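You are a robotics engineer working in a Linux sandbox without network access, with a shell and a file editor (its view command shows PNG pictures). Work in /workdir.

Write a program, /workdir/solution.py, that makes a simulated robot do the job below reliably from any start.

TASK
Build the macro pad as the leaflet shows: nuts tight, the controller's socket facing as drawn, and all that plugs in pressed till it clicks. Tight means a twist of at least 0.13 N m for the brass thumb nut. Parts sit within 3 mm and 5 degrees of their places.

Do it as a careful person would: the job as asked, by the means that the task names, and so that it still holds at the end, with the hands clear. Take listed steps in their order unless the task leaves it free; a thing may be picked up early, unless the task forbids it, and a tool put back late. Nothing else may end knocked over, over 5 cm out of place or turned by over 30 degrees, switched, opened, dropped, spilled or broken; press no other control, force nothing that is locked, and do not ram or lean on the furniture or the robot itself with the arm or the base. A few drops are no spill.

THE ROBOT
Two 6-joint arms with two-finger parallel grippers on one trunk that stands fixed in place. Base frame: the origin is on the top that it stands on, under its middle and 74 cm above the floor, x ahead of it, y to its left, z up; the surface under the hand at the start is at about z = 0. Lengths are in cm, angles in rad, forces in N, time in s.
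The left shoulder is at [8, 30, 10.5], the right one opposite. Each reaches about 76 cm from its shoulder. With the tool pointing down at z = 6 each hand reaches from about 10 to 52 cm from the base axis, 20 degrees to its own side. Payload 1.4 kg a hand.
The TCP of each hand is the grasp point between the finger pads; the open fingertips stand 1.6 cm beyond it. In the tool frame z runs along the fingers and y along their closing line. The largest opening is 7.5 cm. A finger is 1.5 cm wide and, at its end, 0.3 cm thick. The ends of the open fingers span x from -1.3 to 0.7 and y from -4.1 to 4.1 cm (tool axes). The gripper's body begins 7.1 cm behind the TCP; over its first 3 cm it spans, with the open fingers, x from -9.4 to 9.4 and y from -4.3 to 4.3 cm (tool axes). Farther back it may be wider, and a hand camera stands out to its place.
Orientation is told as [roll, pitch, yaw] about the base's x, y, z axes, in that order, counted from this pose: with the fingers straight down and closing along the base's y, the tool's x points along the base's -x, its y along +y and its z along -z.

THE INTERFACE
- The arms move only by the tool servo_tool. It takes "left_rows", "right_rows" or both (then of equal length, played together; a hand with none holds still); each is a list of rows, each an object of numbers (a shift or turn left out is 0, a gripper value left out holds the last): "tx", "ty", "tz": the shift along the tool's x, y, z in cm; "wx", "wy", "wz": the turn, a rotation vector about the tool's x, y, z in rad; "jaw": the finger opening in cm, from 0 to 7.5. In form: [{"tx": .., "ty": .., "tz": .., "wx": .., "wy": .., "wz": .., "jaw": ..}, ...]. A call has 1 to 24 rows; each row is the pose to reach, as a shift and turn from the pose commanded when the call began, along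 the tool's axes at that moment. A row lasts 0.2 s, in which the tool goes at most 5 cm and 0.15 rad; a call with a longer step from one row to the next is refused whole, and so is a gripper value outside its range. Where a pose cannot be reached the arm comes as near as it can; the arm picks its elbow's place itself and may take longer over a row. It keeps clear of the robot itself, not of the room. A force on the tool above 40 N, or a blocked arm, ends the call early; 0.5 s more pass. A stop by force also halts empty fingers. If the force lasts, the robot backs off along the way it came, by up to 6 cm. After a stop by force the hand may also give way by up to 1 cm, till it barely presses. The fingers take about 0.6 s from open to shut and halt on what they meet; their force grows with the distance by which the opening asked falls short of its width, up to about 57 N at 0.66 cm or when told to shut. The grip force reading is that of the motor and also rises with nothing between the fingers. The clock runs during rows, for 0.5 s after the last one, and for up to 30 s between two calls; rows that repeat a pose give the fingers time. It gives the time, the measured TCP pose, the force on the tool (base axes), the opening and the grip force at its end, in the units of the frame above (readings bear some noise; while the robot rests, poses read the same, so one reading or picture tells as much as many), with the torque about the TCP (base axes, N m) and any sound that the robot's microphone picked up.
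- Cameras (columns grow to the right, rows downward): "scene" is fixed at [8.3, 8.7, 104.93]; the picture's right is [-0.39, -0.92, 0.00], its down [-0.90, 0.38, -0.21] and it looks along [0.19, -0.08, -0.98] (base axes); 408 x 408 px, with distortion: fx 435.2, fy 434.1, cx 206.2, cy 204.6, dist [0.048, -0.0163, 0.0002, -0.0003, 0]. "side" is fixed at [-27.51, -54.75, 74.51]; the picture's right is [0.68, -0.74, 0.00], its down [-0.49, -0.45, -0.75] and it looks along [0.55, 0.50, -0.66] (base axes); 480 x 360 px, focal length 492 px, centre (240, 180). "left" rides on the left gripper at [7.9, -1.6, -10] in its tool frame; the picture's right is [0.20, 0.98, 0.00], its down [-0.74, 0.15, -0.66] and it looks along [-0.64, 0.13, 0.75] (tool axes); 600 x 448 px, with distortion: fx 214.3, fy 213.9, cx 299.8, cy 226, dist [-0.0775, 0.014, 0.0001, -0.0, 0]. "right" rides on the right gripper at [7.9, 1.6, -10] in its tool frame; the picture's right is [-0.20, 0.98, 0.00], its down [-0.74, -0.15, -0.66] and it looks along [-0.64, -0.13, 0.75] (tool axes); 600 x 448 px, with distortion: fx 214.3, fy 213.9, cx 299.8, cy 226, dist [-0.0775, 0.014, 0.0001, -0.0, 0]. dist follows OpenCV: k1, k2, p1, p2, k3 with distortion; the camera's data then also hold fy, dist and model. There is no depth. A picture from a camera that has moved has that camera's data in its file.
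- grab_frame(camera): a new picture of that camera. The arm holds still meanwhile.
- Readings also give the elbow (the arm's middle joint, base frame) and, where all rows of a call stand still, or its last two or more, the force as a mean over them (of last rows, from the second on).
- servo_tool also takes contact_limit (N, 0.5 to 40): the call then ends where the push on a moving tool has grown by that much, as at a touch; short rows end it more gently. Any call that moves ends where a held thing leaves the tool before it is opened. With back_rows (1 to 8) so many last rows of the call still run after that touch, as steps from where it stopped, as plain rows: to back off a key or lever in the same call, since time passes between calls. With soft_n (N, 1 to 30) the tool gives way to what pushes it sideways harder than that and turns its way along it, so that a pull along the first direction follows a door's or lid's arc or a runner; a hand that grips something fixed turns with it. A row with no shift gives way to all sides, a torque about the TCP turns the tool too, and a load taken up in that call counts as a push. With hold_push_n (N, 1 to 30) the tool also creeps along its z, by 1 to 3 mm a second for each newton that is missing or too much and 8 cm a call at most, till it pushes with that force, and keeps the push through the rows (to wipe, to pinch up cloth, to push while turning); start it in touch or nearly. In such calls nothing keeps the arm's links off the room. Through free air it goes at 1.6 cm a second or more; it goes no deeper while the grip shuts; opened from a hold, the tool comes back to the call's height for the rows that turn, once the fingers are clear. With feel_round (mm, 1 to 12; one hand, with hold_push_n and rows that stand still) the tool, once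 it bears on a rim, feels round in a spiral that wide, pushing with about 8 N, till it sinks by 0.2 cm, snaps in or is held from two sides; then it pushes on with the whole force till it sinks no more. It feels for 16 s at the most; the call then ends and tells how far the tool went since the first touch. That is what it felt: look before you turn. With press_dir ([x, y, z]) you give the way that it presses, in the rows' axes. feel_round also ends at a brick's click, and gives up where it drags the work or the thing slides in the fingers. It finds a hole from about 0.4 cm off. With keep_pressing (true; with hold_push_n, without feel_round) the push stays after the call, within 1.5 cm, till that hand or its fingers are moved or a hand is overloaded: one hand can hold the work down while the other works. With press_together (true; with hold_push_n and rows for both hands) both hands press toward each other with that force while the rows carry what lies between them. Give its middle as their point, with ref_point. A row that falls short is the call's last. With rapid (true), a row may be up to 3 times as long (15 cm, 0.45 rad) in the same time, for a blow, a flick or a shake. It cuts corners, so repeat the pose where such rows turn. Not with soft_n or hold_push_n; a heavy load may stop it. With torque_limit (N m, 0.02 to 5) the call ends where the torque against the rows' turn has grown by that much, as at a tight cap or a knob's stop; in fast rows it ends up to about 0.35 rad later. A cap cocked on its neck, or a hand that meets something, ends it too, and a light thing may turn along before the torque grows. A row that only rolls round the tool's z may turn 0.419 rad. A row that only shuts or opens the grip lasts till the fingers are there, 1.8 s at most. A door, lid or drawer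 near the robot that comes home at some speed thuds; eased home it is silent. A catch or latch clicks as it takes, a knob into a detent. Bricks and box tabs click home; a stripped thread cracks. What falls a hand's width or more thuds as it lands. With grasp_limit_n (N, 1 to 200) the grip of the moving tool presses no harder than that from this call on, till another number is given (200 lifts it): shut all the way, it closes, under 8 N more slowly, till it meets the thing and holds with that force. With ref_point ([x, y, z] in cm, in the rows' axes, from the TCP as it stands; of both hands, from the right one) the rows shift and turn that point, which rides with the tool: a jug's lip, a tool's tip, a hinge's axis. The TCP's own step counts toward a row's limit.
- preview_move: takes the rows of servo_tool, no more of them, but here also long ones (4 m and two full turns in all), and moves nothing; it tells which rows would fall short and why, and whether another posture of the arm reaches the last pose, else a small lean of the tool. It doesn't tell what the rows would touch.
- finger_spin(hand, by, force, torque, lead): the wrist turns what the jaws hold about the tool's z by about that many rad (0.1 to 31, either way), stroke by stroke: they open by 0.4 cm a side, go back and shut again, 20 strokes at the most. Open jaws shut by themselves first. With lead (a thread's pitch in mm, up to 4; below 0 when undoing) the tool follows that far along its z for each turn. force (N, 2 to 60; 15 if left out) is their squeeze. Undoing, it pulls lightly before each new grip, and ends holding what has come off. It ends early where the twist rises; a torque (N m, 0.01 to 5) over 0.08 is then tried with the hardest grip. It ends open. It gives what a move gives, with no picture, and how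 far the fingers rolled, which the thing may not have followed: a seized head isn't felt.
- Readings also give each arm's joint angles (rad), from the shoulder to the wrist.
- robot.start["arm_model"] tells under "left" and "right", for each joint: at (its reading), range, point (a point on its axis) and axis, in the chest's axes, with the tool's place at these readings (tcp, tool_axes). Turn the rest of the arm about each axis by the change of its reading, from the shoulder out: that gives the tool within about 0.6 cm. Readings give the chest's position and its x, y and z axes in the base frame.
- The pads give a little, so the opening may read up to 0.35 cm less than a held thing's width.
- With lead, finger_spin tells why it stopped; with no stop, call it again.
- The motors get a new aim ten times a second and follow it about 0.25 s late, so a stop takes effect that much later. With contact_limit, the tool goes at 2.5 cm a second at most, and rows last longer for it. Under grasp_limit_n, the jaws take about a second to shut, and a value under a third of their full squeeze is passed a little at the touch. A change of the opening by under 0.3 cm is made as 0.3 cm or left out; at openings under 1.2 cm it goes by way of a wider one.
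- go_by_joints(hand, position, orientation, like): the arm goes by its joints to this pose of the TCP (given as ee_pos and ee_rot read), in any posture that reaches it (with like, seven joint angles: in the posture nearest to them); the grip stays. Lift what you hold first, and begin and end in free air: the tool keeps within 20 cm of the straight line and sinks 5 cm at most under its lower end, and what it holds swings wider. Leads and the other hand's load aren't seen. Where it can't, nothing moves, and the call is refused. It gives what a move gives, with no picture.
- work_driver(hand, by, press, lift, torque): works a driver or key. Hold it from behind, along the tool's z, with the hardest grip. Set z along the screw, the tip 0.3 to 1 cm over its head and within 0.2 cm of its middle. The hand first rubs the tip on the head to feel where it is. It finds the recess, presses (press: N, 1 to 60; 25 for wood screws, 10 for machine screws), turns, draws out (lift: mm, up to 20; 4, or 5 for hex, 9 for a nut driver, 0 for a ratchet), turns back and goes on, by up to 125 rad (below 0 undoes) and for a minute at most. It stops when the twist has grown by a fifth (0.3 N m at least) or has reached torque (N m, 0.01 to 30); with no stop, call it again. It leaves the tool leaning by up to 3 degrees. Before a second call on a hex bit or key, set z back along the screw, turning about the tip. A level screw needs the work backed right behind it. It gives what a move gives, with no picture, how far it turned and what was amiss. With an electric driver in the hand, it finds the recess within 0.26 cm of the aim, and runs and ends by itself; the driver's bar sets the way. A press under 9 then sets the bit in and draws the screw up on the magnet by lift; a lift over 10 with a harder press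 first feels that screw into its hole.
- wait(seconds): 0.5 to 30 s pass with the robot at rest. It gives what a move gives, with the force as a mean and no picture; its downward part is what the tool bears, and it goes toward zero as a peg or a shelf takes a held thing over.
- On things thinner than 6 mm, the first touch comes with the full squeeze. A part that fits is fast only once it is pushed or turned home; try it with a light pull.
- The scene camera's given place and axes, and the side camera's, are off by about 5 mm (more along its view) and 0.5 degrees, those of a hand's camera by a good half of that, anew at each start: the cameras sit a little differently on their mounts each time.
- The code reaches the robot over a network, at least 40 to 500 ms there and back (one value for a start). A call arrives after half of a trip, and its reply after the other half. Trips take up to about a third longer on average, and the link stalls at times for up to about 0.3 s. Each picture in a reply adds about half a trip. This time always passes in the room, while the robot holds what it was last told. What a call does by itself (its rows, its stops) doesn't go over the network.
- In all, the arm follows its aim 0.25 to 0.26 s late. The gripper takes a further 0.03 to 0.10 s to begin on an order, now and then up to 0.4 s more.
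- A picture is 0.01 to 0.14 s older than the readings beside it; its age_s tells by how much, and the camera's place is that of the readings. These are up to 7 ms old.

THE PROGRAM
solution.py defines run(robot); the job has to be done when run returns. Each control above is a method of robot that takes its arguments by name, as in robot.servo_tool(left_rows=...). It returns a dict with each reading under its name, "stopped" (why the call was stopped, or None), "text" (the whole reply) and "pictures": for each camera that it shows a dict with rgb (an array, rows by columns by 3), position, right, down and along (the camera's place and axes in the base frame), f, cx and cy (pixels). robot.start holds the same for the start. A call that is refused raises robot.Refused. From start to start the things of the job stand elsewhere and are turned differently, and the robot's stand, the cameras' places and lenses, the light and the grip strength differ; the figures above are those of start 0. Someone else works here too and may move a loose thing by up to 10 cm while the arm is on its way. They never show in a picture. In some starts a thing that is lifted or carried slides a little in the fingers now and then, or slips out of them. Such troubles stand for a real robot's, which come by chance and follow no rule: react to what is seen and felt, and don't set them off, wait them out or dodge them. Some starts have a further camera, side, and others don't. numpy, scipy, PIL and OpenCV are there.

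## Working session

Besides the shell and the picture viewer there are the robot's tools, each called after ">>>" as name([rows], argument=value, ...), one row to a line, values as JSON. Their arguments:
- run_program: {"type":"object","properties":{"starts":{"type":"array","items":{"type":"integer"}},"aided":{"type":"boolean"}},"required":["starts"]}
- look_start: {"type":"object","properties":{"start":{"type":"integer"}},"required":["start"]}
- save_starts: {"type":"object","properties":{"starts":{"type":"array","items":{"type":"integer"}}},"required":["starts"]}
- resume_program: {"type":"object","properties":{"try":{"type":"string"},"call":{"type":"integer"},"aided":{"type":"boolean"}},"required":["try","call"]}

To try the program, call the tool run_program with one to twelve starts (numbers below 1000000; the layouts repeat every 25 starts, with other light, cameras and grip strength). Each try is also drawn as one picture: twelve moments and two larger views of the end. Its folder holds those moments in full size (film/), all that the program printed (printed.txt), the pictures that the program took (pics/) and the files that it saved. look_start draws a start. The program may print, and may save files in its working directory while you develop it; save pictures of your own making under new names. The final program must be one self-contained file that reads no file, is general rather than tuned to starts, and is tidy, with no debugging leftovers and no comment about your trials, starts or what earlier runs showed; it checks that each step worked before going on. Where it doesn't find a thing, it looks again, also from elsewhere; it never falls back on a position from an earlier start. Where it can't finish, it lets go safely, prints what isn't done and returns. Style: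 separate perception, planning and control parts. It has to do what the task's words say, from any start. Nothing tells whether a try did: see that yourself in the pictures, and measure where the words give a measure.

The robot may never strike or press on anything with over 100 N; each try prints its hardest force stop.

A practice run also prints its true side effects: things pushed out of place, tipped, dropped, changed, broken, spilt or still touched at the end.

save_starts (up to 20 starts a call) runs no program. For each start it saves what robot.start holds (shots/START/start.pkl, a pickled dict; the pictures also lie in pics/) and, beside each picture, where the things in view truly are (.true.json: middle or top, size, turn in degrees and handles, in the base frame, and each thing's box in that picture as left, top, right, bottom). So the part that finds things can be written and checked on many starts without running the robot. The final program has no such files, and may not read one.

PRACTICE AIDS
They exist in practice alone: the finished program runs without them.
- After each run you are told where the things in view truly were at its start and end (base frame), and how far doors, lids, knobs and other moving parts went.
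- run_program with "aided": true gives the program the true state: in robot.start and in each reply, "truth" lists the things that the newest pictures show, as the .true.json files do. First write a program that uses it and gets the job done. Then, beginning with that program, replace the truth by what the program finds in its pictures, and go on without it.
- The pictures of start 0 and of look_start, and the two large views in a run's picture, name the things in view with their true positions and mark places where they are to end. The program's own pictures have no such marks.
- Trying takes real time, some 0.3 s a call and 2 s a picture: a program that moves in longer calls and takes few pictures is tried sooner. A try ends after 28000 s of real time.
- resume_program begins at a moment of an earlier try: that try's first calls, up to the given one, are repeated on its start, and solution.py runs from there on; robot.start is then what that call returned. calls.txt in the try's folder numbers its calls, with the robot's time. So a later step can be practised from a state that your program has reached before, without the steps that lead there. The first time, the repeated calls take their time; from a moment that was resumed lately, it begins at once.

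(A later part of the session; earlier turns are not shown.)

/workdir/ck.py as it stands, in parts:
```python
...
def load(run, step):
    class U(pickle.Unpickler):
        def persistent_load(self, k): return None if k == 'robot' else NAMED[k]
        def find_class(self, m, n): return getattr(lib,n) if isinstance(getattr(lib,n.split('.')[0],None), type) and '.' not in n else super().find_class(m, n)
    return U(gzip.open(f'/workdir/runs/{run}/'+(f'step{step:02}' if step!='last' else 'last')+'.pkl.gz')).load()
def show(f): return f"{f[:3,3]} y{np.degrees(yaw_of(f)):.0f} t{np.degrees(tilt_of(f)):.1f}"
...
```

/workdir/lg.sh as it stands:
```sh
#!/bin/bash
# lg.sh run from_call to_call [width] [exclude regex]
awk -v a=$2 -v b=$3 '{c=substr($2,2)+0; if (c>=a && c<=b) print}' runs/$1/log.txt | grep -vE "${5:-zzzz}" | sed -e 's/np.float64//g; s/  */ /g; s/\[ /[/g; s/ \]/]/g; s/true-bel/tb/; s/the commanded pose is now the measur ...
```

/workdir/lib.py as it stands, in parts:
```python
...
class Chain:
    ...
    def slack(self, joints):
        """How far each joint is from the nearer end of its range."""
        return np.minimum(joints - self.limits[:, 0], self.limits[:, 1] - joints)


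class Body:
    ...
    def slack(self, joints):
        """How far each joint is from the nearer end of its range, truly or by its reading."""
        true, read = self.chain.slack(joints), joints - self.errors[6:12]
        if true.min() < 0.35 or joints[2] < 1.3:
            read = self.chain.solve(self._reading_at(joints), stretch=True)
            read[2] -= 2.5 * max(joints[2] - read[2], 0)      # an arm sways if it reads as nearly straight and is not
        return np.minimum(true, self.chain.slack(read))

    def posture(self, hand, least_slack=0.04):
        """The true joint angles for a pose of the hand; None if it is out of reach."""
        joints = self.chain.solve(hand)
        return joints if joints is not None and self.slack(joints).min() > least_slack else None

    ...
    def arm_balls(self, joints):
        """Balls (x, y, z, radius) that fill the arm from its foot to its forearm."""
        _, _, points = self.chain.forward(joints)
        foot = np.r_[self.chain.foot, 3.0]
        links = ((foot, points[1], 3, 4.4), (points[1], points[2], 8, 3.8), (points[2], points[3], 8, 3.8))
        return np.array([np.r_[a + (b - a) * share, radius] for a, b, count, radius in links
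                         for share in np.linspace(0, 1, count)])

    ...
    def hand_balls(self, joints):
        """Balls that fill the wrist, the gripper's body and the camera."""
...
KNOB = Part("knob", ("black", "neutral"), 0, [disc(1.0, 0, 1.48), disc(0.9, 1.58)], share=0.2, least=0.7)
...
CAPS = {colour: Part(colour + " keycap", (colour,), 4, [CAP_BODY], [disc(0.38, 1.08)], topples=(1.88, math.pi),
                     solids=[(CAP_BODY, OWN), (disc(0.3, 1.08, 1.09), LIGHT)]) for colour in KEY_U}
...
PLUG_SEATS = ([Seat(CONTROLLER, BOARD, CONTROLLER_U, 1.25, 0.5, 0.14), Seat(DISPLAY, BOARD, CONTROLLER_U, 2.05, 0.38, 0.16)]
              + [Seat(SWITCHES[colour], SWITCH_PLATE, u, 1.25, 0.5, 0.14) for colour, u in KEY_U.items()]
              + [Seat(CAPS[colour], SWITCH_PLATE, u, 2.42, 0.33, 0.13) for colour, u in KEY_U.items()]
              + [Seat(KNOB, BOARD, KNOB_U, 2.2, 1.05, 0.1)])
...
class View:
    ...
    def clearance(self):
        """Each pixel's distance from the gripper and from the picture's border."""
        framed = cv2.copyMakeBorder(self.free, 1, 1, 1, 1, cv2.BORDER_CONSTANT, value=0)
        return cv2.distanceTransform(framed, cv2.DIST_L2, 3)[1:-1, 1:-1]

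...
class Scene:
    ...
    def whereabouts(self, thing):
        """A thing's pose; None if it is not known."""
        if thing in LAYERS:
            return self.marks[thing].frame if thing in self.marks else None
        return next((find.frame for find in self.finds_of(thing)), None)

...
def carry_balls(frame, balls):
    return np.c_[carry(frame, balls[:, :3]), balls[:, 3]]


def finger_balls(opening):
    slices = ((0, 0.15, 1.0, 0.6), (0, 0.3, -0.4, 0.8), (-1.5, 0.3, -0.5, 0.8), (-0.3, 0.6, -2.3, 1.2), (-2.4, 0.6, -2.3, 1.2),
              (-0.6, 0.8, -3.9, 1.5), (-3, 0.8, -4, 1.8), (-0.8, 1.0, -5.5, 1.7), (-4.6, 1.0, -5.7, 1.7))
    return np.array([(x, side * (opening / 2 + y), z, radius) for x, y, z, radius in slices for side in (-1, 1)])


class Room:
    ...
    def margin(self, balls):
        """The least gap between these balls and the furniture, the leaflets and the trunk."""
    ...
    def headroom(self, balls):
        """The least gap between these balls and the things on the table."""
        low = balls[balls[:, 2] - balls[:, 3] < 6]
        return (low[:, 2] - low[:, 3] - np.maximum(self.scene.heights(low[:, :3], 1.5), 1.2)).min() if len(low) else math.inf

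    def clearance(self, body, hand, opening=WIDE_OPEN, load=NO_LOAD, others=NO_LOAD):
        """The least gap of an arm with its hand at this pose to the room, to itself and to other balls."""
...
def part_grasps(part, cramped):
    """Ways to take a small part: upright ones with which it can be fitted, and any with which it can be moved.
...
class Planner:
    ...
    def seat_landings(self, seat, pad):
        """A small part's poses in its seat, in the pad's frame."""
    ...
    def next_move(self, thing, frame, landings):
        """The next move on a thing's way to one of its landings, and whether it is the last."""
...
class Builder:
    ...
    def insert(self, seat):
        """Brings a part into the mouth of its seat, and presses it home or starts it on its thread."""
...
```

```bash
cd /workdir && cat src/65_handler.py
```

```text
# ================================================================ control: finding, taking and carrying

GENTLE = 7.0     # N with which the fingers first meet a small part
AWKWARD = 4.3    # the cost of a move beyond which a plate is rather shoved to a better place
LEEWAY = 0.7     # by which a hand may stray toward its arm's foot
HOVER = 6.5      # the grasp point's height for a close look at a small part
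DROOP = 0.003    # how far a hand sinks as its fingers shut, for each cm of its reach


class Handler:
    """Finds things, takes them and puts them down."""

    def __init__(self, robot):
        self.right, self.left = self.arms = Arm(robot, "right"), Arm(robot, "left")
        self.right.other, self.left.other = self.left, self.right
        self.scene = Scene([arm.body for arm in self.arms])
        self.room = Room(self.scene)
        self.planner = Planner(self.room, [arm.body for arm in self.arms], self.permits)
        self.first_views = [arm.view_of(robot.start["pictures"][arm.side]) for arm in self.arms]
        self.lens = self.first_views[0].lens
        self.tours = itertools.count()
        self.misses = collections.Counter()      # thing: how often in a row the fingers have failed to get it

    def arm_with(self, body):
        return next(arm for arm in self.arms if arm.body is body)

    def travel(self, arm, goal, jaw=None):
        way = route(self.room, arm.body, arm.hand, goal, max(arm.opening, jaw or 0), arm.load, arm.other.balls())
        if way is None:
            raise NoWay("there is no clear way")
        arm.follow(way, jaw, stride=2.4 if isinstance(arm.thing, Part) else 4.2)

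    def park(self, arm):
        hand = self.room.parking(arm.body)
        if arm.miss(hand) > 4:
            self.travel(arm, hand, WIDE_OPEN)

    def look(self, arm):
        """A new view, from which the scene and the pose of what the hand holds are brought up to date."""
        view = arm.look()
        if arm.thing:
            seen = in_hand(view, arm.thing, view.hand @ arm.held)
            view.shows_load = seen is not None
            if view.shows_load:
                arm.held = inverse(view.hand) @ seen
            view.mask_solid(carry(view.hand @ arm.held, arm.thing.corners))
        self.scene.add(view)
        return view

    def tour(self, look, near=None, views=()):
        """Views of the kit's part of the table, or of what is near a place, taken with both hands in turn."""
        survey, views = Survey(self.room, self.lens, next(self.tours), near), list(views)
        for view in views:
            survey.add(view)
        for arm, most in ((self.left, 5), (self.right, 11)):
            if survey.concerns(arm.body):
                if arm is self.right or not views:
                    self.park(arm.other)
                for _ in range(most):
                    way = survey.next_way(arm.body, arm.hand, arm.other.balls())
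                    if way is None:
                        break
                    arm.follow(way, WIDE_OPEN)
                    views.append(look(arm))
                    survey.add(views[-1])
        return views

    def survey(self):
        """The first look round, which also calibrates the arms."""
        def look(arm):
            views.append(arm.look())
            self.scene.table_end = table_end(views) + doubt
            return views[-1]

        views, doubt = list(self.first_views), 2.5
        self.scene.table_end = table_end(views) + doubt
        self.scene.calibrate(self.tour(look, views=views))

    def locate(self, thing):
        """A thing's pose; if that is not known, the thing is sought, first near where it was."""
        scene, near = self.scene, self.scene.last_seen.get(thing)
        if scene.whereabouts(thing) is None and near is not None:
            scene.search(thing, scene.views[-1:], near)
            if scene.whereabouts(thing) is None:
                scene.search(thing, self.tour(self.look, near), near)
        if scene.whereabouts(thing) is None:
            scene.search(thing, self.tour(self.look), None)
        if scene.whereabouts(thing) is None:
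            raise Trouble(f"the {thing.name} is not to be seen")
        return scene.whereabouts(thing)

    def way_to(self, move):
        """The way to where a hand looks at a thing before it takes it; None if none is clear."""
        arm, opening = self.arm_with(move.body), move.grasp.first.opening
        self.park(arm.other)
        hover = self.room.above(arm.body, move.grasp.over(move.frame, 3.5), CRUISE if move.thing in LAYERS else HOVER, opening)
        return route(self.room, arm.body, arm.hand, hover, max(arm.opening, opening), others=arm.other.balls())

    def permits(self, move):
        """Whether a hand has a way to a move's grasp that the robot's own check lets pass with some leeway."""
        arm, way = self.arm_with(move.body), self.way_to(move)
        if way is not None and abs(arm.opening - move.grasp.first.opening) > 0.6:
            arm.set_jaw(move.grasp.first.opening)
        descent = move.grasp.descent(move.frame)
        closer = shifted(*LEEWAY * unit(arm.body.chain.foot - descent[-1][:2, 3])) @ descent[-1]
        return way is not None and arm.may_follow(descent + [closer], way)

    def inspect(self, arm, thing, frame):
        """A thing's pose as the hand over it sees it, or None.  Glare may hide a part, so it is then viewed from round about."""
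        seen, hover = self.scene.confirm(thing, frame, self.look(arm)), arm.hand
        for shift in disc(4.0, 0)[::8]:
            if seen is not None or thing in LAYERS or any(distance(find.frame, frame) < 11 for find in self.scene.finds_of(thing.whole)):
                break
            if self.room.clearance(arm.body, shifted(*shift) @ hover, arm.opening) > 1.0:
                arm.follow([shifted(*shift) @ hover])
                seen = self.scene.confirm(thing, frame, self.look(arm))
                arm.follow([hover])
        return seen

    def shut(self, arm, thing):
        if thing not in LAYERS:
            arm.set_jaw(0, grasp_limit_n=GENTLE)
        arm.set_jaw(0, grasp_limit_n=arm.grasp.force)

    def correct_depth(self, arm, part, height):
        """Grips a part anew till the hand has the height that leaves the fingers room at its seat."""
        for _ in range(3):
            if part in SWITCHES.values() and arm.opening > arm.grasp.width + 0.06:      # they are on its flange
                height = max(height, arm.hand[2, 3] + 0.17)
            elif arm.opening < arm.grasp.width - 0.25:                                  # they are above its body
                height = min(height, arm.hand[2, 3] - 0.2)
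            rise = height - arm.hand[2, 3]
            if abs(rise) < 0.12:
                break
            arm.set_jaw(arm.grasp.opening)
            arm.nudge([(0, 0, rise)])
            self.shut(arm, part)

    def close_on(self, arm, thing, frame, grasp, rise):
        """Brings the open fingers down round a thing from a little above it and shuts them; gives its pose in the hand."""
        hand, near = grasp.over(frame), grasp.over(frame, rise)
        arm.follow([near], stride=2.0)
        arm.settle(near, 0.1)
        if arm.miss(near) > 0.5:
            raise Trouble(f"the hand does not get to the {thing.name}")
        if abs(arm.opening - grasp.opening) > 0.3:
            arm.set_jaw(grasp.opening)
        arm.grasp, exact = grasp, thing in PARTS and grasp.fitting and grasp.force == HARDEST and not grasp.touching
        aim = shifted(z=exact * DROOP * norm(hand[:2, 3] - arm.body.chain.foot)) @ hand
        arm.follow([aim], stride=0.7)
        for allowed in (1.0, 0.45, 0.45, 0.19)[:3 + exact]:
            if arm.hand[2, 3] > aim[2, 3] + allowed:
                raise Trouble(f"something beside the {thing.name} is in the fingers' way")
            arm.settle(aim, 0.12 if grasp.touching else 0.09, tries=1)
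        if grasp.touching:
            arm.press(2)
        self.shut(arm, thing)
        if exact and arm.opening > 0.2:
            self.correct_depth(arm, thing, hand[2, 3])
        if not arm.grips():
            raise Trouble(f"the fingers have missed the {thing.name}")
        held = inverse(grasp.hand)
        held[[0, 2], 3] = (inverse(arm.hand) @ frame)[[0, 2], 3]
        return held

    def take(self, move):
        """Takes a thing as a move says; gives the arm, or None if the thing is not as the move supposed."""
        arm, grasp, thing, frame = self.arm_with(move.body), move.grasp, move.thing, move.frame
        way, planned = self.way_to(move), grasp.over(frame)
        self.planner.tried.append(planned)
        if way is not None:
            arm.follow(way, grasp.first.opening)
            frame = self.inspect(arm, thing, frame)
        if frame is None:
            return None
        if way is None or not arm.may_follow(grasp.descent(frame)):
            self.planner.barred += [(arm.body, planned), (arm.body, grasp.over(frame))]
            return None
        self.scene.unsteady.add(thing.whole)
        self.misses[thing] += 1
        arm.grasp = grasp.first
        arm.follow(grasp.descent(frame)[:1], stride=2.5)
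        held = self.close_on(arm, thing, frame, grasp.first, 1.4)
        if grasp.first is not grasp:
            frame = levelled(arm.hand @ held, frame[2, 3])
            arm.set_jaw(grasp.first.opening, grasp_limit_n=HARDEST)
            held = self.close_on(arm, thing, frame, grasp, 0.7)
        arm.thing, arm.held, self.misses[thing] = thing, held, 0
        self.scene.lose(thing, frame)
        arm.follow([shifted(*height * frame[:3, :3] @ grasp.way) @ arm.hand for height in (0.6, 1.6, 3.4)], stride=1.0)
        self.look(arm)
        return arm

    def let_go(self, arm, widest=WIDE_OPEN):
        """Opens the fingers and draws the hand back the way it came."""
        grasp, arm.thing = arm.grasp, None
        if arm.opening < grasp.opening - 0.1 or arm.squeeze > 3:
            arm.set_jaw(min(max(grasp.opening, arm.opening + 0.5), widest), grasp_limit_n=HARDEST)
        arm.grasp, clear = None, arm.hand @ shifted(z=-2.8) if grasp.slanting else shifted(z=2.5) @ arm.hand
        arm.follow([clear, self.room.above(arm.body, clear, HOVER, arm.opening)], stride=2.0)

    def put_down(self, arm, place):
        thing, hand = arm.thing, place @ inverse(arm.held)
        self.planner.shunned.append(hand)
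        self.travel(arm, shifted(z=3.5) @ hand)
        arm.settle(shifted(z=1.6) @ hand, 0.3, 9.0)
        arm.follow([shifted(z=0.3) @ hand], stride=0.7)
        arm.press(2)
        self.planner.shunned.pop()
        self.scene.expect(thing, levelled(arm.hand @ arm.held, place[2, 3]))
        self.let_go(arm)
        self.look(arm)

    def put_aside(self, thing, move):
        if move is None:
            raise Trouble(f"there is no way to move the {thing.name}")
        arm = self.take(move)
        if arm:
            self.put_down(arm, move.target)

    def shove(self, plate, frame, shove):
        """Frees a plate that has fallen where the fingers can't get round it."""
        arm = self.arm_with(shove.body)
        self.park(arm.other)
        self.travel(arm, self.room.above(arm.body, shove.hands[-1], CRUISE, 0.0), 0.0)
        frame = self.inspect(arm, plate, frame)
        shove = frame is not None and self.planner.shove(plate, frame, [arm.body])
        if shove:
            self.planner.tried.append(shove.hands[0])
            self.travel(arm, shifted(z=3.5) @ shove.hands[0])
            self.scene.lose(plate, frame)
            self.misses[plate] = 0
            arm.follow(shove.hands, stride=0.8)
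            arm.press(2)
            arm.drag(shove.drag, 2)
            arm.follow([shifted(z=2.5) @ arm.hand, self.room.above(arm.body, arm.hand, CRUISE, 0.0)], WIDE_OPEN, stride=2.0)
            self.look(arm)

    def uncover(self, thing):
        """A thing's pose, once it is upright and no loose plate lies on it."""
        for _ in range(6):
            frame, hindrance = self.locate(thing), self.scene.hindrance(thing)
            if hindrance is None:
                return frame
            frame = self.uncover(hindrance) if thing in LAYERS else frame
            self.put_aside(hindrance, self.planner.clearing(hindrance, frame))
        raise Trouble(f"the {thing.name} is not free to be taken")

    def fetch(self, thing, landings):
        """Takes a thing so that it can go to one of its landings, by way of the table if need be; gives arm and landing."""
        for turn in range(8):
            frame = self.uncover(thing)
            move, final = self.planner.next_move(thing, frame, landings)
            disturbed = thing in LAYERS and (thing in self.scene.last_seen or self.misses[thing] > 1)
            awkward = disturbed and (move is None or move.cost + self.misses[thing] > AWKWARD + 0.5 * turn)
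            shove = awkward and self.planner.shove(thing, frame, self.planner.bodies)
            arm = self.shove(thing, frame, shove) if shove else self.take(move) if final else self.put_aside(thing, move)
            if arm:
                return arm, move.target
        raise Trouble(f"the {thing.name} could not be taken")

    def bring_out(self, part):
        """Moves a small part away from an arm's foot if it lies close by one."""
        for _ in range(4):
            finds = [find for find in self.scene.sure_finds(part) if self.planner.foot_distance(find.frame) < CRAMPED]
            move = finds and self.planner.outward(finds[0].part, finds[0].frame)
            if not move:
                break
            self.put_aside(part, move)
            self.locate(part)

    def recover(self):
        """Leaves both hands empty and clear of the table, whatever they were doing."""
        for arm in self.arms:
            if arm.stuck and arm.hand[2, 3] > 5.5:
                arm.swing(self.room.parking(arm.body))
            if arm.thing and arm.grips():
                hold = copy.copy(arm.grasp)
                hold.hand = inverse(arm.held)
                move = self.planner.onto_table([Move(0, arm.body, hold, arm.thing, arm.hand @ arm.held, None)], anywhere)
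                self.put_down(arm, move.target if move else self.scene.last_seen[arm.thing.whole])
            elif arm.grasp:
                if arm.thing:
                    self.scene.last_seen[arm.thing.whole] = arm.hand @ arm.held
                self.let_go(arm)
                self.look(arm)
```

```bash
cd /workdir && cat src/60_arm.py; cat ck.py
```

```text
# ================================================================ control: one arm

ROW_KEYS = ("tx", "ty", "tz", "wx", "wy", "wz")


class Trouble(Exception):
    """A step did not work."""


class NoWay(Trouble):
    """A hand can't get to a pose."""


class Arm:
    """One arm, moved to true poses of its hand."""

    def __init__(self, robot, side):
        self.robot, self.side = robot, side
        self.body = Body(side, robot.start)
        self.other = None
        self.thing = self.grasp = self.held = None      # what it holds, how, and that thing's pose in the hand's frame
        self.clicks = 0                                 # how many were heard during its moves, less the pops that undo one
        self.fell_short = False                         # whether its last move ended before its last row
        self.stuck = False                              # whether it could not go on along its last way
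        self.table_colour = None
        self._note(robot.start)

    def _note(self, reply):
        self.reading, self.opening = read_pose(reply, self.side), reply[self.side + "_width"]
        self.squeeze = reply[self.side + "_finger_force"]

    @property
    def hand(self):
        return self.body.hand(self.reading)

    @property
    def load(self):
        return carry_balls(self.held, self.thing.balls) if self.thing else NO_LOAD

    def grips(self):
        """Whether the fingers stand as far apart as they do on the thing of its grasp."""
        return -0.25 - self.grasp.play < self.opening - self.grasp.width < 0.25

    def balls(self):
        joints = self.body.joints(self.reading)
        return np.vstack([self.body.arm_balls(joints), self.body.hand_balls(joints),
                          carry_balls(self.hand, finger_balls(self.opening))])

    def view_of(self, picture):
        balls = np.vstack([self.body.arm_balls(self.body.joints(self.reading)), self.other.balls(), MAST])
        view = View(picture, self.body, self.reading, self.opening, balls, self.table_colour)
        self.table_colour = view.table
        return view

    def look(self):
        return self.view_of(self.robot.grab_frame(camera=self.side)["pictures"][self.side])

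    def play(self, rows, **options):
        """Plays rows; True if a limit on the torque ended them."""
        try:
            reply = self.robot.servo_tool(**{self.side + "_rows": rows}, **options)
        except self.robot.Refused as refusal:
            raise Trouble(f"a move was refused: {refusal}")
        self._note(reply)
        released = "left the tool" in (reply["stopped"] or "") and not self.thing
        self.fell_short = "out of reach" in reply["text"] or released
        heard = " ".join(line for line in reply["text"].splitlines() if "heard" in line)
        self.clicks += heard.count("snap") + heard.count("click") - heard.count("pop")
        if self.thing and not self.grips():
            raise Trouble(f"the {self.thing.name} has slipped")
        if "leant" in reply["text"]:
            raise Trouble("the arm has met something")
        limited = "torque_limit" in options and "torque" in (reply["stopped"] or "")
        if reply["stopped"] and not limited and not released:
            raise Trouble(reply["stopped"])
        return limited

    def _row(self, reading, jaw):
        row = dict(zip(ROW_KEYS, twist_of(inverse(self.reading) @ reading).tolist()))
        return row if jaw is None else dict(row, jaw=float(jaw))

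    def follow(self, hands, jaw=None, stride=4.2, **options):
        """Moves the hand through these poses; the fingers go to the jaw once it has reached the first."""
        steps, last = [], self.reading
        for index, goal in enumerate(map(self.body.reading_for, hands)):
            gap = twist_of(inverse(last) @ goal)
            count = math.ceil(max(norm(gap[:3]) / stride, norm(gap[3:]) / 0.146, 0.5))
            steps += [(blend(last, goal, (i + 1) / count), jaw if index else None) for i in range(count)]
            last = goal
        shortfalls = 0
        while steps:
            gap = twist_of(inverse(self.reading) @ steps[0][0])
            count = math.ceil(max(norm(gap[:3]) / 4.9, norm(gap[3:]) / 0.148))
            steps[:0] = [(blend(self.reading, steps[0][0], i / count), None) for i in range(1, count)]
            count = next((i for i, (step, _) in enumerate(steps[:24]) if norm(turn_vector(inverse(self.reading) @ step)) > 3.0), 24)
            self.play([self._row(*step) for step in steps[:count]], **options)
            misses = [norm(twist_of(inverse(self.reading) @ step) * [1, 1, 1, 5, 5, 5]) for step, _ in steps[:count]]
            reached = np.argmin(misses) if self.fell_short else len(misses) - 1
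            steps, shortfalls = steps[reached + 1:], shortfalls + self.fell_short
            self.stuck = misses[reached] > 4.5 or shortfalls > 8
            if self.stuck:
                raise Trouble("the arm did not get there")

    def swing(self, hand):
        """Goes to a pose by a way that the robot finds itself."""
        reading, self.stuck = self.body.reading_for(hand), False
        turn = Rotation.from_matrix(reading[:3, :3] @ TOOL_DOWN.T).as_euler("xyz")
        try:
            self._note(self.robot.go_by_joints(hand=self.side, position=reading[:3, 3].tolist(), orientation=turn.tolist(),
                                               like=np.insert(self.body.chain.solve(reading), 2, 0).tolist()))
        except self.robot.Refused as refusal:
            raise Trouble(f"a move was refused: {refusal}")

    def may_follow(self, hands, way=()):
        """Whether the robot's own check lets the hand follow these poses, once it has come along a way."""
        way = way[::-math.ceil(len(way) / 16) or 1][::-1]
        gaps = np.array([twist_of(inverse(self.reading) @ self.body.reading_for(hand)) for hand in [*way, *hands]])
        for last, turn in zip(gaps[:, 3:], gaps[1:, 3:]):
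            if norm(turn - last) > math.pi:      # it has gone past half a turn
                turn -= 2 * math.pi * unit(turn)
        rows = [dict(zip(ROW_KEYS, gap)) for gap in gaps.tolist()]
        try:
            text = self.robot.preview_move(**{self.side + "_rows": rows})["text"]
        except self.robot.Refused:
            return False
        short = re.search(r"fall short: [^(]*?(\d+) \(", text)
        return not (short and int(short[1]) > len(way) and "robot's body" in text)

    def miss(self, hand, lever=3.0):
        """How far the hand is from a pose, counting a turn by what it does at the lever's end."""
        gap = twist_of(inverse(self.hand) @ hand)
        return math.hypot(norm(gap[:3]), lever * norm(gap[3:]))

    def settle(self, hand, within=0.12, lever=3.0, tries=3):
        """Corrects the hand's pose till it is near enough."""
        for _ in range(tries):
            if self.miss(hand, lever) > within:
                self.follow([hand], stride=1.5)

    def set_jaw(self, opening, **options):
        self.play([{"jaw": float(opening)}], **options)

    def press(self, force, twist=0.0):
        """Goes straight down till the hand pushes with this force, twisting to and fro meanwhile."""
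        rows = [{"wz": twist * way} for way in (0, 1, 1, -1, -1, 0)] if twist else [{}] * 4
        self.play(rows, hold_push_n=force, press_dir=(-self.hand[2, :3]).tolist())

    def nudge(self, shifts, **options):
        """Shifts the hand's aim, one row for each shift (base axes, all from the present aim)."""
        self.play([dict(zip(ROW_KEYS, (self.hand[:3, :3].T @ shift).tolist())) for shift in np.array(shifts, float)], **options)

    def drag(self, shift, force):
        """Moves the hand by a level shift while it pushes down with this force."""
        shares = np.linspace(0, 1, math.ceil(norm(shift) / 0.4) + 1)[1:]
        self.nudge(np.outer(shares, shift), hold_push_n=force, press_dir=(-self.hand[2, :3]).tolist())

    def twirl(self, place, yaw, jaw, step, **options):
        """Sets the fingers, then turns the upright hand at a place to a yaw; True if a limit on the torque ended that."""
        start = hand_yaw(self.hand)
        turn = wrapped(yaw - start)
        hands = [tool_pose(place, start + turn * share) for share in np.linspace(0, 1, math.ceil(abs(turn) / step) + 1)[1:]]
        pause = [] if jaw is None else [{"jaw": jaw}] * 3
        return self.play(pause + [self._row(self.body.reading_for(hand), None) for hand in hands], **options)


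from rec import *
import lib, gzip, time
def load(run, step):
    class U(pickle.Unpickler):
        def persistent_load(self, k): return None if k == 'robot' else NAMED[k]
        def find_class(self, m, n): return getattr(lib,n) if isinstance(getattr(lib,n.split('.')[0],None), type) and '.' not in n else super().find_class(m, n)
    return U(gzip.open(f'/workdir/runs/{run}/'+(f'step{step:02}' if step!='last' else 'last')+'.pkl.gz')).load()
def show(f): return f"{f[:3,3]} y{np.degrees(yaw_of(f)):.0f} t{np.degrees(tilt_of(f)):.1f}"
setattr(lib.Handler,'<lambda>',lib.Handler.permits)
```

```bash
cd /workdir && cat > tmp/t7.py <<'EOF'
import sys; sys.path.insert(0,'/workdir')
from ck import *
B=load('062_start76',20); P=B.planner; P.permits=lambda m: True; S=B.scene; R=P.room
print(S.leaflets[3:16].round(1).tolist(), S.table_end)
f=S.whereabouts(KNOB); print(show(f)); body=P.bodies[0]; out=[]
for g in part_grasps(KNOB,False):
    h=f@g.hand; j=body.posture(h,0.015)
    if j is None: continue
    links, gripper = body.arm_balls(j), body.hand_balls(j)
    moving = np.vstack([gripper[:-2], carry_balls(h, finger_balls(g.opening))])
    whole = np.vstack([moving, gripper[-2:], links[11:]])
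    m=[R.margin(whole[i:i+1]) for i in range(len(whole))]; i=int(np.argmin(m))
    out.append((round(R.clearance(body,h,g.opening),2), round(np.degrees(g.yaw)), g.way[:2].round(2).tolist(), 'margin',round(m[i],2), i, len(gripper), whole[i].round(1).tolist(), 'head',round(R.headroom(gripper),2), 'slack', body.slack(j).min().round(2)))
for o in sorted(out,key=lambda o:-o[0])[:12]: print(*o)
for part,seat in ((KNOB,PLUG_SEATS[-1]),(CAPS['green'],[s for s in PLUG_SEATS if s.part is CAPS['green']][0])):
    t=time.time(); m,fin=P.next_move(part,S.whereabouts(part),P.seat_landings(seat,S.pad)); print(part.name, m and (m.cost,m.body.side,m.grasp.way,fin), time.time()-t)
EOF
python3 tmp/t7.py; ./lg.sh 062_start55 420 535 260 | head -90
```

```text
[[62.0, -70.0], [62.0, -69.0], [62.0, -68.0], [62.0, -67.0], [62.0, -66.0], [62.0, -65.0], [58.0, -64.0], [50.0, -63.0], [50.0, -62.0], [50.0, -61.0], [50.0, -60.0], [50.0, -59.0], [50.0, -58.0]] -75.0
[ 50.93 -65.22   0.  ] y-1 t0.0
-0.48 15 [-0.81, -0.22] margin -0.48 17 18 [50.6, -63.6, 1.1, 0.6] head 1.71 slack 0.25
-0.52 0 [-0.84, -0.0] margin -0.52 17 18 [51.0, -63.6, 1.1, 0.6] head 1.71 slack 0.7
-0.71 -15 [-0.81, 0.22] margin -0.71 21 18 [51.6, -63.6, 3.2, 0.8] head 1.71 slack 0.88
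-0.75 -30 [-0.73, 0.42] margin -0.75 19 18 [51.1, -63.2, 2.2, 0.8] head 1.71 slack 1.07
-0.8 -45 [-0.6, 0.6] margin -0.8 19 18 [51.6, -63.3, 2.2, 0.8] head 1.71 slack 1.07
-0.8 -30 [-0.53, 0.31] margin -0.8 25 18 [52.3, -63.6, 5.1, 1.2] head 3.67 slack 0.45
-0.8 -15 [-0.59, 0.16] margin -0.8 21 18 [51.9, -63.6, 3.1, 0.8] head 3.67 slack 0.35
-1.03 -45 [-0.43, 0.43] margin -1.03 25 18 [52.7, -64.0, 5.1, 1.2] head 3.67 slack 0.41
-1.04 -60 [-0.42, 0.73] margin -1.04 25 18 [52.6, -64.0, 5.2, 1.2] head 1.71 slack 0.78
-1.11 -60 [-0.31, 0.53] margin -1.11 29 18 [52.9, -64.1, 6.9, 1.8] head 3.67 slack 0.22
-1.24 -75 [-0.22, 0.81] margin -1.24 27 18 [52.5, -62.1, 5.2, 1.5] head 1.71 slack 0.5
knob None 0.25569772720336914
green keycap (np.float64(3.776788804709108), 'right', array([-0.42, -0.  ,  1.  ]), False) 0.4146389961242676
 849.0 c420 ===== 12 plug in the controller (real 1556 s, cpu 35)
 849.0 c420 take controller [27.6 -10.69 0.] y-148 t0.0 right cost 0.3 yaw 90 at [0. 0. 2.36] pitch 0 fit=True touch=True
 857.0 c423 confirm [-0.04 0.1 0. 0. 0. -0.3] tb [-0.08 -0.05 0.] dy0 tilt0 ['er 0.94']
 868.7 c432 shut w1.76 tips 0.22 moved 0.03
 868.7 c432 closed w1.76 gf15.3 F[0.9, -0.7, 0.4] [0.01 -0.06 0.13 -0.01 -0.14 0.09]
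 883.3 c443 shut w0.9 tips 0.87 moved 0.02
 883.3 c443 closed w0.9 gf54.0 F[0.3, 0.3, 3.7] [-0.02 0.04 -0.07 -0.14 0.09 -0.11]
 885.2 c445 in hand ok 18/19 [0.05 0.03 0.01 -0. -0. 0.] tb [-0. 0.03 -0.08] dy0 tilt0
 885.2 c445 taken w0.9 gf54.3 F[0.9, 0.8, -0.5] held [-0.03 -0.06 -0.07 0. 0. -0.] tb [-0. 0.03 -0.08] dy0 tilt0
 889.9 c447 in hand ok 17/18 [-0.01 -0. 0. -0. -0. 0.] tb [0.03 -0.13 0.] dy-1 tilt1
 889.9 c447 pad 204/222 good=True [-0.05 -0.11 -0.17 0.41]
 897.3 c453 in hand ok 13/18 [-0.01 -0.02 -0. -0. 0. 0.] tb [-0. -0.08 -0.05] dy-0 tilt0
 897.3 c453 pad 192/218 good=True [-0.02 -0.11 -0.16 0.25]
 897.3 c453 rim [-0.19 0.29 0.5] held moved [-0.13 -0.04 0.17] w0.9 gf54.0 F[-0.2, 0.5, 3.0] tb [-0.11 -0.04 0.11] dy-0 tilt0 yaw 90 True err [0.1 0.17]
 931.0 c467 seek False 14 [0.13 -0.06 0.51] [-0.3 -0.02 0.48] [-0.09 -0. 0.51] [0.07 -0.02 0.49] [0.03 0.01 0.49] [0.06 -0.01 0.48] [-0.07 0.09 0.48] [-0.06 -0.06 0.47] [0.04 0.12 0.5] [-0.08 -0.12 0.52] [0.21 -0.2 0.51] [0.12 0.01 0.5] [0.02 -0.2 0.49] [0.15 
 932.8 c469 in hand ok 13/18 [0.02 0.01 0. -0. -0. 0.] tb [-0.13 -0.05 0.13] dy0 tilt0
 932.8 c469 pad 204/222 good=True [-0.05 -0.06 -0.17 0.18]
 940.4 c475 in hand ok 13/19 [0.16 0.02 0. -0. -0. 0.] tb [0.04 -0.08 0.1] dy-0 tilt0
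 940.4 c475 pad 193/209 good=True [-0.03 -0.07 -0.17 0.21]
 940.4 c475 rim [-0.17 -0.39 0.5] held moved [0.16 0.03 0.03] w0.86 gf53.7 F[0.6, -0.4, 3.7] tb [0.02 -0.07 0.12] dy-0 tilt0 yaw 92 True err [0.1 0.17 0.2]
 974.8 c489 seek False 14 [0.03 -0.11 0.5] [-0.06 0.03 0.49] [-0.07 0.07 0.5] [0.15 0.06 0.47] [0.1 0.01 0.48] [-0.08 -0.06 0.48] [-0.03 0.08 0.5] [0.15 0.16 0.51] [-0.11 -0.03 0.51] [0.16 -0.08 0.49] [-0.13 0.13 0.5] [0.03 -0.13 0.51] [0.04 0.06 0.5] [-0.16 -
 976.5 c491 in hand ok 15/18 [-0.15 -0.01 -0.01 -0. 0. 0.] tb [-0.09 -0.03 0.12] dy-0 tilt0
 976.5 c491 pad 201/222 good=True [-0.02 -0.07 -0.17 0.17]
 984.0 c497 in hand ok 16/17 [-0.01 -0.01 -0.01 0. 0. -0.] tb [-0.24 -0.05 0.13] dy-0 tilt0
 984.0 c497 pad 199/217 good=True [-0.01 0.05 -0.19 -0.03]
 984.0 c497 rim [-0.23 0.25 0.5] held moved [-0.17 -0.03 -0.] w0.86 gf54.1 F[-0.3, 0.3, 3.8] tb [-0.25 -0.05 0.14] dy-0 tilt0 yaw 88 True err [0.1 0.17 0.2 0.21]
1017.9 c511 seek False 14 [0.14 0.03 0.51] [-0.16 0.06 0.54] [-0.11 0.03 0.53] [0. 0.01 0.45] [0.07 -0.09 0.53] [0.11 -0.05 0.53] [-0.09 0.08 0.51] [-0.02 -0.08 0.52] [0.07 0.08 0.51] [-0.16 -0.04 0.53] [-0.03 0.11 0.48] [-0. -0.15 0.5] [-0.03 0.04 0.51] [0.09
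1019.7 c513 in hand ok 13/18 [0.01 0. 0. -0. -0. 0.] tb [-0.08 -0.09 0.12] dy0 tilt0
1019.7 c513 pad 200/222 good=True [-0.03 -0.07 -0.17 0.14]
1026.0 c518 in hand ok 14/19 [0.11 0.02 0. 0. -0. -0.] tb [0.05 -0.06 0.08] dy0 tilt0
1026.0 c518 pad 191/209 good=True [-0.04 -0.07 -0.15 0.08]
1026.0 c518 rim [-0.14 -0.39 0.5] held moved [0.1 0.02 0.02] w0.86 gf54.2 F[0.9, 2.4, 4.9] tb [0.04 -0.06 0.1] dy0 tilt0 yaw 90 True err [0.1 0.17 0.2 0.21 0.23]
1059.9 c532 seek False 14 [0.06 -0.13 0.45] [-0.01 0.03 0.46] [0.01 0.03 0.46] [-0.12 -0.03 0.45] [0.05 -0.05 0.45] [0.03 -0.03 0.45] [0. 0.09 0.46] [0.33 0.05 0.45] [0.23 0.05 0.49] [-0.2 0.04 0.47] [-0.11 -0.02 0.46] [0.04 0.11 0.44] [-0.14 -0.05 0.45] [0. -
1059.9 c532 TROUBLE the controller does not go into its seat [    'insert']
1059.9 c532 held [15.25 4.78 1.54] y-102 t0.5 tb [-0.05 -0.07 0.16] dy0 tilt1 w0.86 gf53.8 F[-0.1, -0.1, 4.3]
1059.9 c532 put controller [24. 5. 0.] y-102 t0.0
```

```bash
cd /workdir && cat src/40_scene.py; grep -n "leaflet" -i src/34_atlas.py src/30_view.py | head
```

```text
# ================================================================ perception: the whole table

ON_PAD = np.array([0.2, 0.2, 0.05, 0.003, 0.003, 0.01])      # how far the pad may be from where it was last seen


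def table_end(views):
    """The y at which the table ends on the right, as far as the right hand has seen it."""
    grid = Grid(1.0, (0, 48), (-110, -28))
    rgb, worth = mosaic([view for view in views if view.body.side == "right"], grid, 0.0)
    seen = worth > 0.8
    share = (table_like(tones(rgb)) & seen).sum(0) / np.maximum(seen.sum(0), 8)
    bare = np.convolve(share, np.ones(3) / 3, "same") < 0.15
    return float(grid.y[0, np.nonzero(bare[:-1])[0].max(initial=0)] + 2)


def lies_at(frame, place):
    """Whether a plate seen at this pose lies flat at that place."""
    gap = twist_of(inverse(place) @ frame)
    return norm(gap[:2]) < 0.4 and gap[2] < 0.3 and norm(gap[3:]) < 0.04


class Scene:
    """All that the views have told about the table."""

    def __init__(self, bodies):
        self.atlas = Atlas(bodies)
        self.views = []              # those that tell where the table is bare
        self.marks = {}              # plate: Landmark, for the plates that lie open to view
        self.finds = []              # what looks like loose small parts
        self.last_seen = {}          # thing: pose, for things that are lost
        self.unsteady = set()        # parts that may have toppled
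        self.refuted = collections.defaultdict(list)      # plate: poses at which a close look did not show it
        self.top = None              # the pad's highest layer so far
        self.pad_in_top = None       # the pad's frame, whose origin is the middle of its foot, in that layer's
        self.table_end = -40.0       # y of the table's right edge; other furniture stands beyond it
        self.kit_end = 40.0          # y beyond which things belong to another job
        self.leaflets = np.array([(47.0, y) for y in range(-100, 60, 2)])      # points along the leaflets' feet

    @property
    def pad(self):
        return levelled(self.marks[self.top].frame @ self.pad_in_top, 0)

    def in_kit(self, x, y, slack=0.0):
        return (x > -3) & (x < 62) & (y > self.table_end) & (y < self.kit_end + slack)

    def calibrate(self, views):
        """Finds the arms' errors and the plates in the views of a first survey."""
        self.views, self.atlas.views = list(views), list(views)
        for body in self.atlas.bodies:
            body.mount = shifted(*camera_shift([view for view in views if view.body is body])) @ body.mount
        for view in views:
            view.update()
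            view.mask_robot()
        self.atlas.settle_ties(tie_points(views))
        self.table_end = table_end(views)
        for _ in range(2):
            for plate in (TOP_FRAME, SWITCH_PLATE, BOARD, SPACER, CORK, BASE):
                if plate not in self.marks or not self.marks[plate].sightings:
                    self.marks.pop(plate, None)
                    self.find_plate(plate, views)
                if plate is TOP_FRAME and plate in self.marks:
                    self.kit_end = self.marks[plate].frame[1, 3] + 14
            for plate, mark in self.marks.items():
                sightings = [Sighting(view, plate, mark.frame, 0.3) for view in best_views(views, mark.frame, 12)]
                mark.sightings = [sighting for sighting in sightings if sighting.good]
            self.atlas.settle(4)
        self.take_stock(views)

    def take_stock(self, views):
        """Finds the small parts and the leaflets in the views of a whole survey."""
        self.views, self.finds = list(views), []
        grid = Grid(1.0, (43, 64), (self.table_end + 2, 50))
        points = grid.points(0.3)
        blocked = (~self.vacant(points) & (self.heights(points, 1.0) == 0)).astype(np.uint8)
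        blocked = cv2.morphologyEx(blocked, cv2.MORPH_CLOSE, np.ones((3, 3)))
        blocked = cv2.dilate(cv2.erode(blocked, np.ones((9, 17))), np.ones((9, 15)))
        blocked[-1] = 1
        self.leaflets = np.c_[grid.x[blocked.argmax(0), 0] - 1.0, grid.y[0]]
        self.find_parts(PARTS, views)

    def find_plate(self, plate, views, slack=0.0):
        known = [(other, mark.frame) for other, mark in self.marks.items()]
        frame = find_plate(views, plate, lambda x, y: self.in_kit(x, y, slack) & (x < 54), known, self.refuted[plate],
                           plate in self.last_seen)
        if frame is not None:
            self.note(plate, turned_like(plate, frame, self.last_seen[plate]) if plate in self.last_seen else frame)

    def find_parts(self, parts, views, near=None):
        def allowed(x, y):
            printed = x > np.interp(y, *self.leaflets.T[::-1]) + 4      # on a leaflet
            return ~printed & self.in_kit(x, y, 10) & (near is None or np.hypot(x - near[0, 3], y - near[1, 3]) < 14)

        for view in views:
            self.mask_pad(view)
        shades = sorted({part.shades[0] for part in parts} | ({"black"} if DISPLAY in parts else set()))
        fresh = find_parts(views, shades, allowed, [part for part in parts if part.toppled and part in self.unsteady])
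        self.finds = fresh + [old for old in self.finds if all(distance(old.frame, new.frame) > 1.4 for new in fresh)]

    def search(self, thing, views, near):
        """Looks for a lost thing in these views, near a place or everywhere."""
        if thing in LAYERS:
            self.find_plate(thing, views, 10.0)
        else:
            self.find_parts((thing,), views, near)

    def note(self, plate, frame):
        """Takes a plate as a landmark from now on."""
        heights = (plate.thickness,) if plate is BASE else (plate.thickness, STICK_TOP + plate.thickness)
        self.marks[plate] = Landmark(frame, (LAYER_TOP[plate],) if plate is self.top else heights)
        self.atlas.landmarks.append(self.marks[plate])

    def note_top(self, plate, frame, pad):
        """Takes a plate as the pad's highest layer."""
        self.marks.pop(self.top, None)
        self.top, self.pad_in_top = plate, inverse(levelled(frame, LAYER_TOP[plate])) @ pad
        self.note(plate, frame)

    def note_laid(self, plate, frame, pad, view):
        """Takes a plate as the pad's highest layer if the view shows it at this pose; False if it does not."""
        sighting = Sighting(view, plate, frame, 0.3)
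        if not sighting.good or not lies_at(sighting.frame, frame):
            return False
        seen = levelled(sighting.frame, frame[2, 3])
        self.note_top(plate, seen, blend(pad, seen @ inverse(frame) @ pad, 0.5))
        return True

    def expect(self, thing, frame):
        """Notes that a thing has been put at this pose; one that may topple has to be looked at again."""
        self.last_seen[thing.whole] = frame
        if thing in LAYERS:
            self.note(thing, frame)
        elif not thing.whole.toppled:
            self.finds.append(Find(thing, 1.0, frame))

    def lose(self, thing, frame):
        """Forgets that a thing is at this pose."""
        self.last_seen[thing.whole] = frame
        self.marks.pop(thing, None)
        self.finds = [find for find in self.finds if find.part.whole is not thing.whole or distance(find.frame, frame) > 1.4]

    def finds_of(self, part):
        """What looks like a part, upright or toppled, the likeliest first."""
        return sorted((find for find in self.finds if find.part.whole is part), key=lambda find: -find.score)

    def sure_finds(self, part):
        """The likeliest of those, as many as the kit has of the part."""
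        return self.finds_of(part)[:2 if part is NUT else 1]

    def whereabouts(self, thing):
        """A thing's pose; None if it is not known."""
        if thing in LAYERS:
            return self.marks[thing].frame if thing in self.marks else None
        return next((find.frame for find in self.finds_of(thing)), None)

    def hindrance(self, thing):
        """What has to be moved before a thing can be taken: a plate that lies on it, or its own toppled form; or None."""
        if thing in LAYERS:
            return self.lying_on(thing)
        form = self.finds_of(thing)[0].part
        return None if form is thing else form

    def confirm(self, thing, frame, view):
        """A thing's pose as a close view shows it; None if it is not where it was thought to be."""
        if thing in LAYERS:
            sighting = Sighting(view, thing, frame, 0.3)
            if sighting.good and (thing.turns > 1 or facing([view], thing, sighting.frame) > -0.15):
                return sighting.frame
            self.refuted[thing].append(frame)
            self.lose(thing, frame)
            return None
        self.lose(thing, frame)
        self.unsteady |= {thing} & {DISPLAY}
        self.find_parts((thing.whole,), [view], frame)
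        upright = thing in PARTS
        near = [turned_like(thing, find.frame, frame) for find in self.finds_of(thing.whole) if (find.part in PARTS) == upright]
        weights = np.repeat([1, 4 if upright else 2], 3)
        return next((seen for seen in near if norm(twist_of(inverse(frame) @ seen) * weights) < 1.0), None)

    def add(self, view):
        """Takes in a new view."""
        self.views.append(view)
        self.atlas.views.append(view)
        for plate, mark in self.marks.items():
            if best_views([view], mark.frame, 1):
                sighting = Sighting(view, plate, mark.frame, 0.2)
                if sighting.good:
                    mark.sightings.append(sighting)
        self.atlas.settle(1)
        for old in self.atlas.views[-20:-1]:
            old.forget()
        for old in self.atlas.views[:-20]:
            old.retire()

    def pad_in(self, view):
        """The pad's frame as a view shows it, and whether it shows that well; None if the pad is not where it was."""
        frame = self.marks[self.top].frame
        fit = Fit([view], self.top, frame, ON_PAD, (6, 4, 3, 2, 2))
        if fit.refuted:
            self.lose(self.top, frame)
            return None, False
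        if fit.good and norm(twist_of(inverse(frame) @ fit.frame) * [1, 1, 0, 0, 0, 8]) > 0.3:
            self.note(self.top, fit.frame)
        return levelled(fit.frame, fit.frame[2, 3]) @ self.pad_in_top, fit.good

    def mask_pad(self, view):
        if self.top in self.marks:
            view.mask_solid(carry(self.pad, np.vstack([slab(HALF_LENGTH + 0.2, HALF_WIDTH + 0.2, 0, LAYER_TOP[self.top]),
                                                       slab(POST_U + 1, 1.5, PAD_TOP)])))

    def things(self):
        """Each thing whose pose is known, with that pose."""
        return ([(plate, mark.frame) for plate, mark in self.marks.items()]
                + [(find.part, find.frame) for part in PARTS for find in self.sure_finds(part)])

    def heights(self, points, margin, but=()):
        """How high the known things, but for these, reach within a margin of these points."""
        tops = np.zeros(points.shape[:-1])
        for thing, frame in self.things():
            if thing not in but:
                inside, above = over(thing, frame, points, margin)
                if inside.any():
                    tops = np.maximum(tops, inside * (self._pad_heights(points, margin) if thing is self.top else
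                                                      points[..., 2] - above + thing.relief(carry(inverse(frame), points), margin)))
        return tops

    def _pad_heights(self, points, margin):
        local = carry(inverse(self.pad), points)
        tops = [LAYER_TOP[plate] + plate.relief(local, margin) for plate in LAYERS[:LAYERS.index(self.top) + 1]]
        return np.max(tops + [PAD_TOP * (np.abs(local[..., 1]) < 1.8 + margin) * (self.top is TOP_FRAME)], 0)

    def lying_on(self, plate):
        """The loose plate that lies on this one, if there is any."""
        points = carry(self.marks[plate].frame, [(u, v, 0) for u in np.linspace(-9.8, 9.8, 21) for v in (-2.6, 0, 2.6)])
        for other, mark in self.marks.items():
            inside, above = over(other, mark.frame, points, 0.0)
            if other not in (plate, self.top) and inside.any() and np.median(above[inside]) < 0:
                return other
        return None

    def vacant(self, points):
        """Whether some view sees bare table through each of these points."""
        return np.any([view.ground_at(points) == BARE for view in self.views], 0)

    def occupied(self, points, thing, frame):
        """Whether some view sees something through each of these points that is not this thing."""
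        seen = np.zeros(points.shape[:-1], bool)
        levels = np.linspace(0, frame[2, 3] + thing.relief(np.zeros(3), 20.0), 4)
        for view in self.views:
            eye = view.camera[:3, 3]
            own = [over(thing, frame, eye + (points - eye) * (level - eye[2]) / (points[..., 2:] - eye[2]), 0.3)[0] for level in levels]
            seen |= (view.ground_at(points) == TAKEN) & ~np.any(own, 0)
        return seen
```

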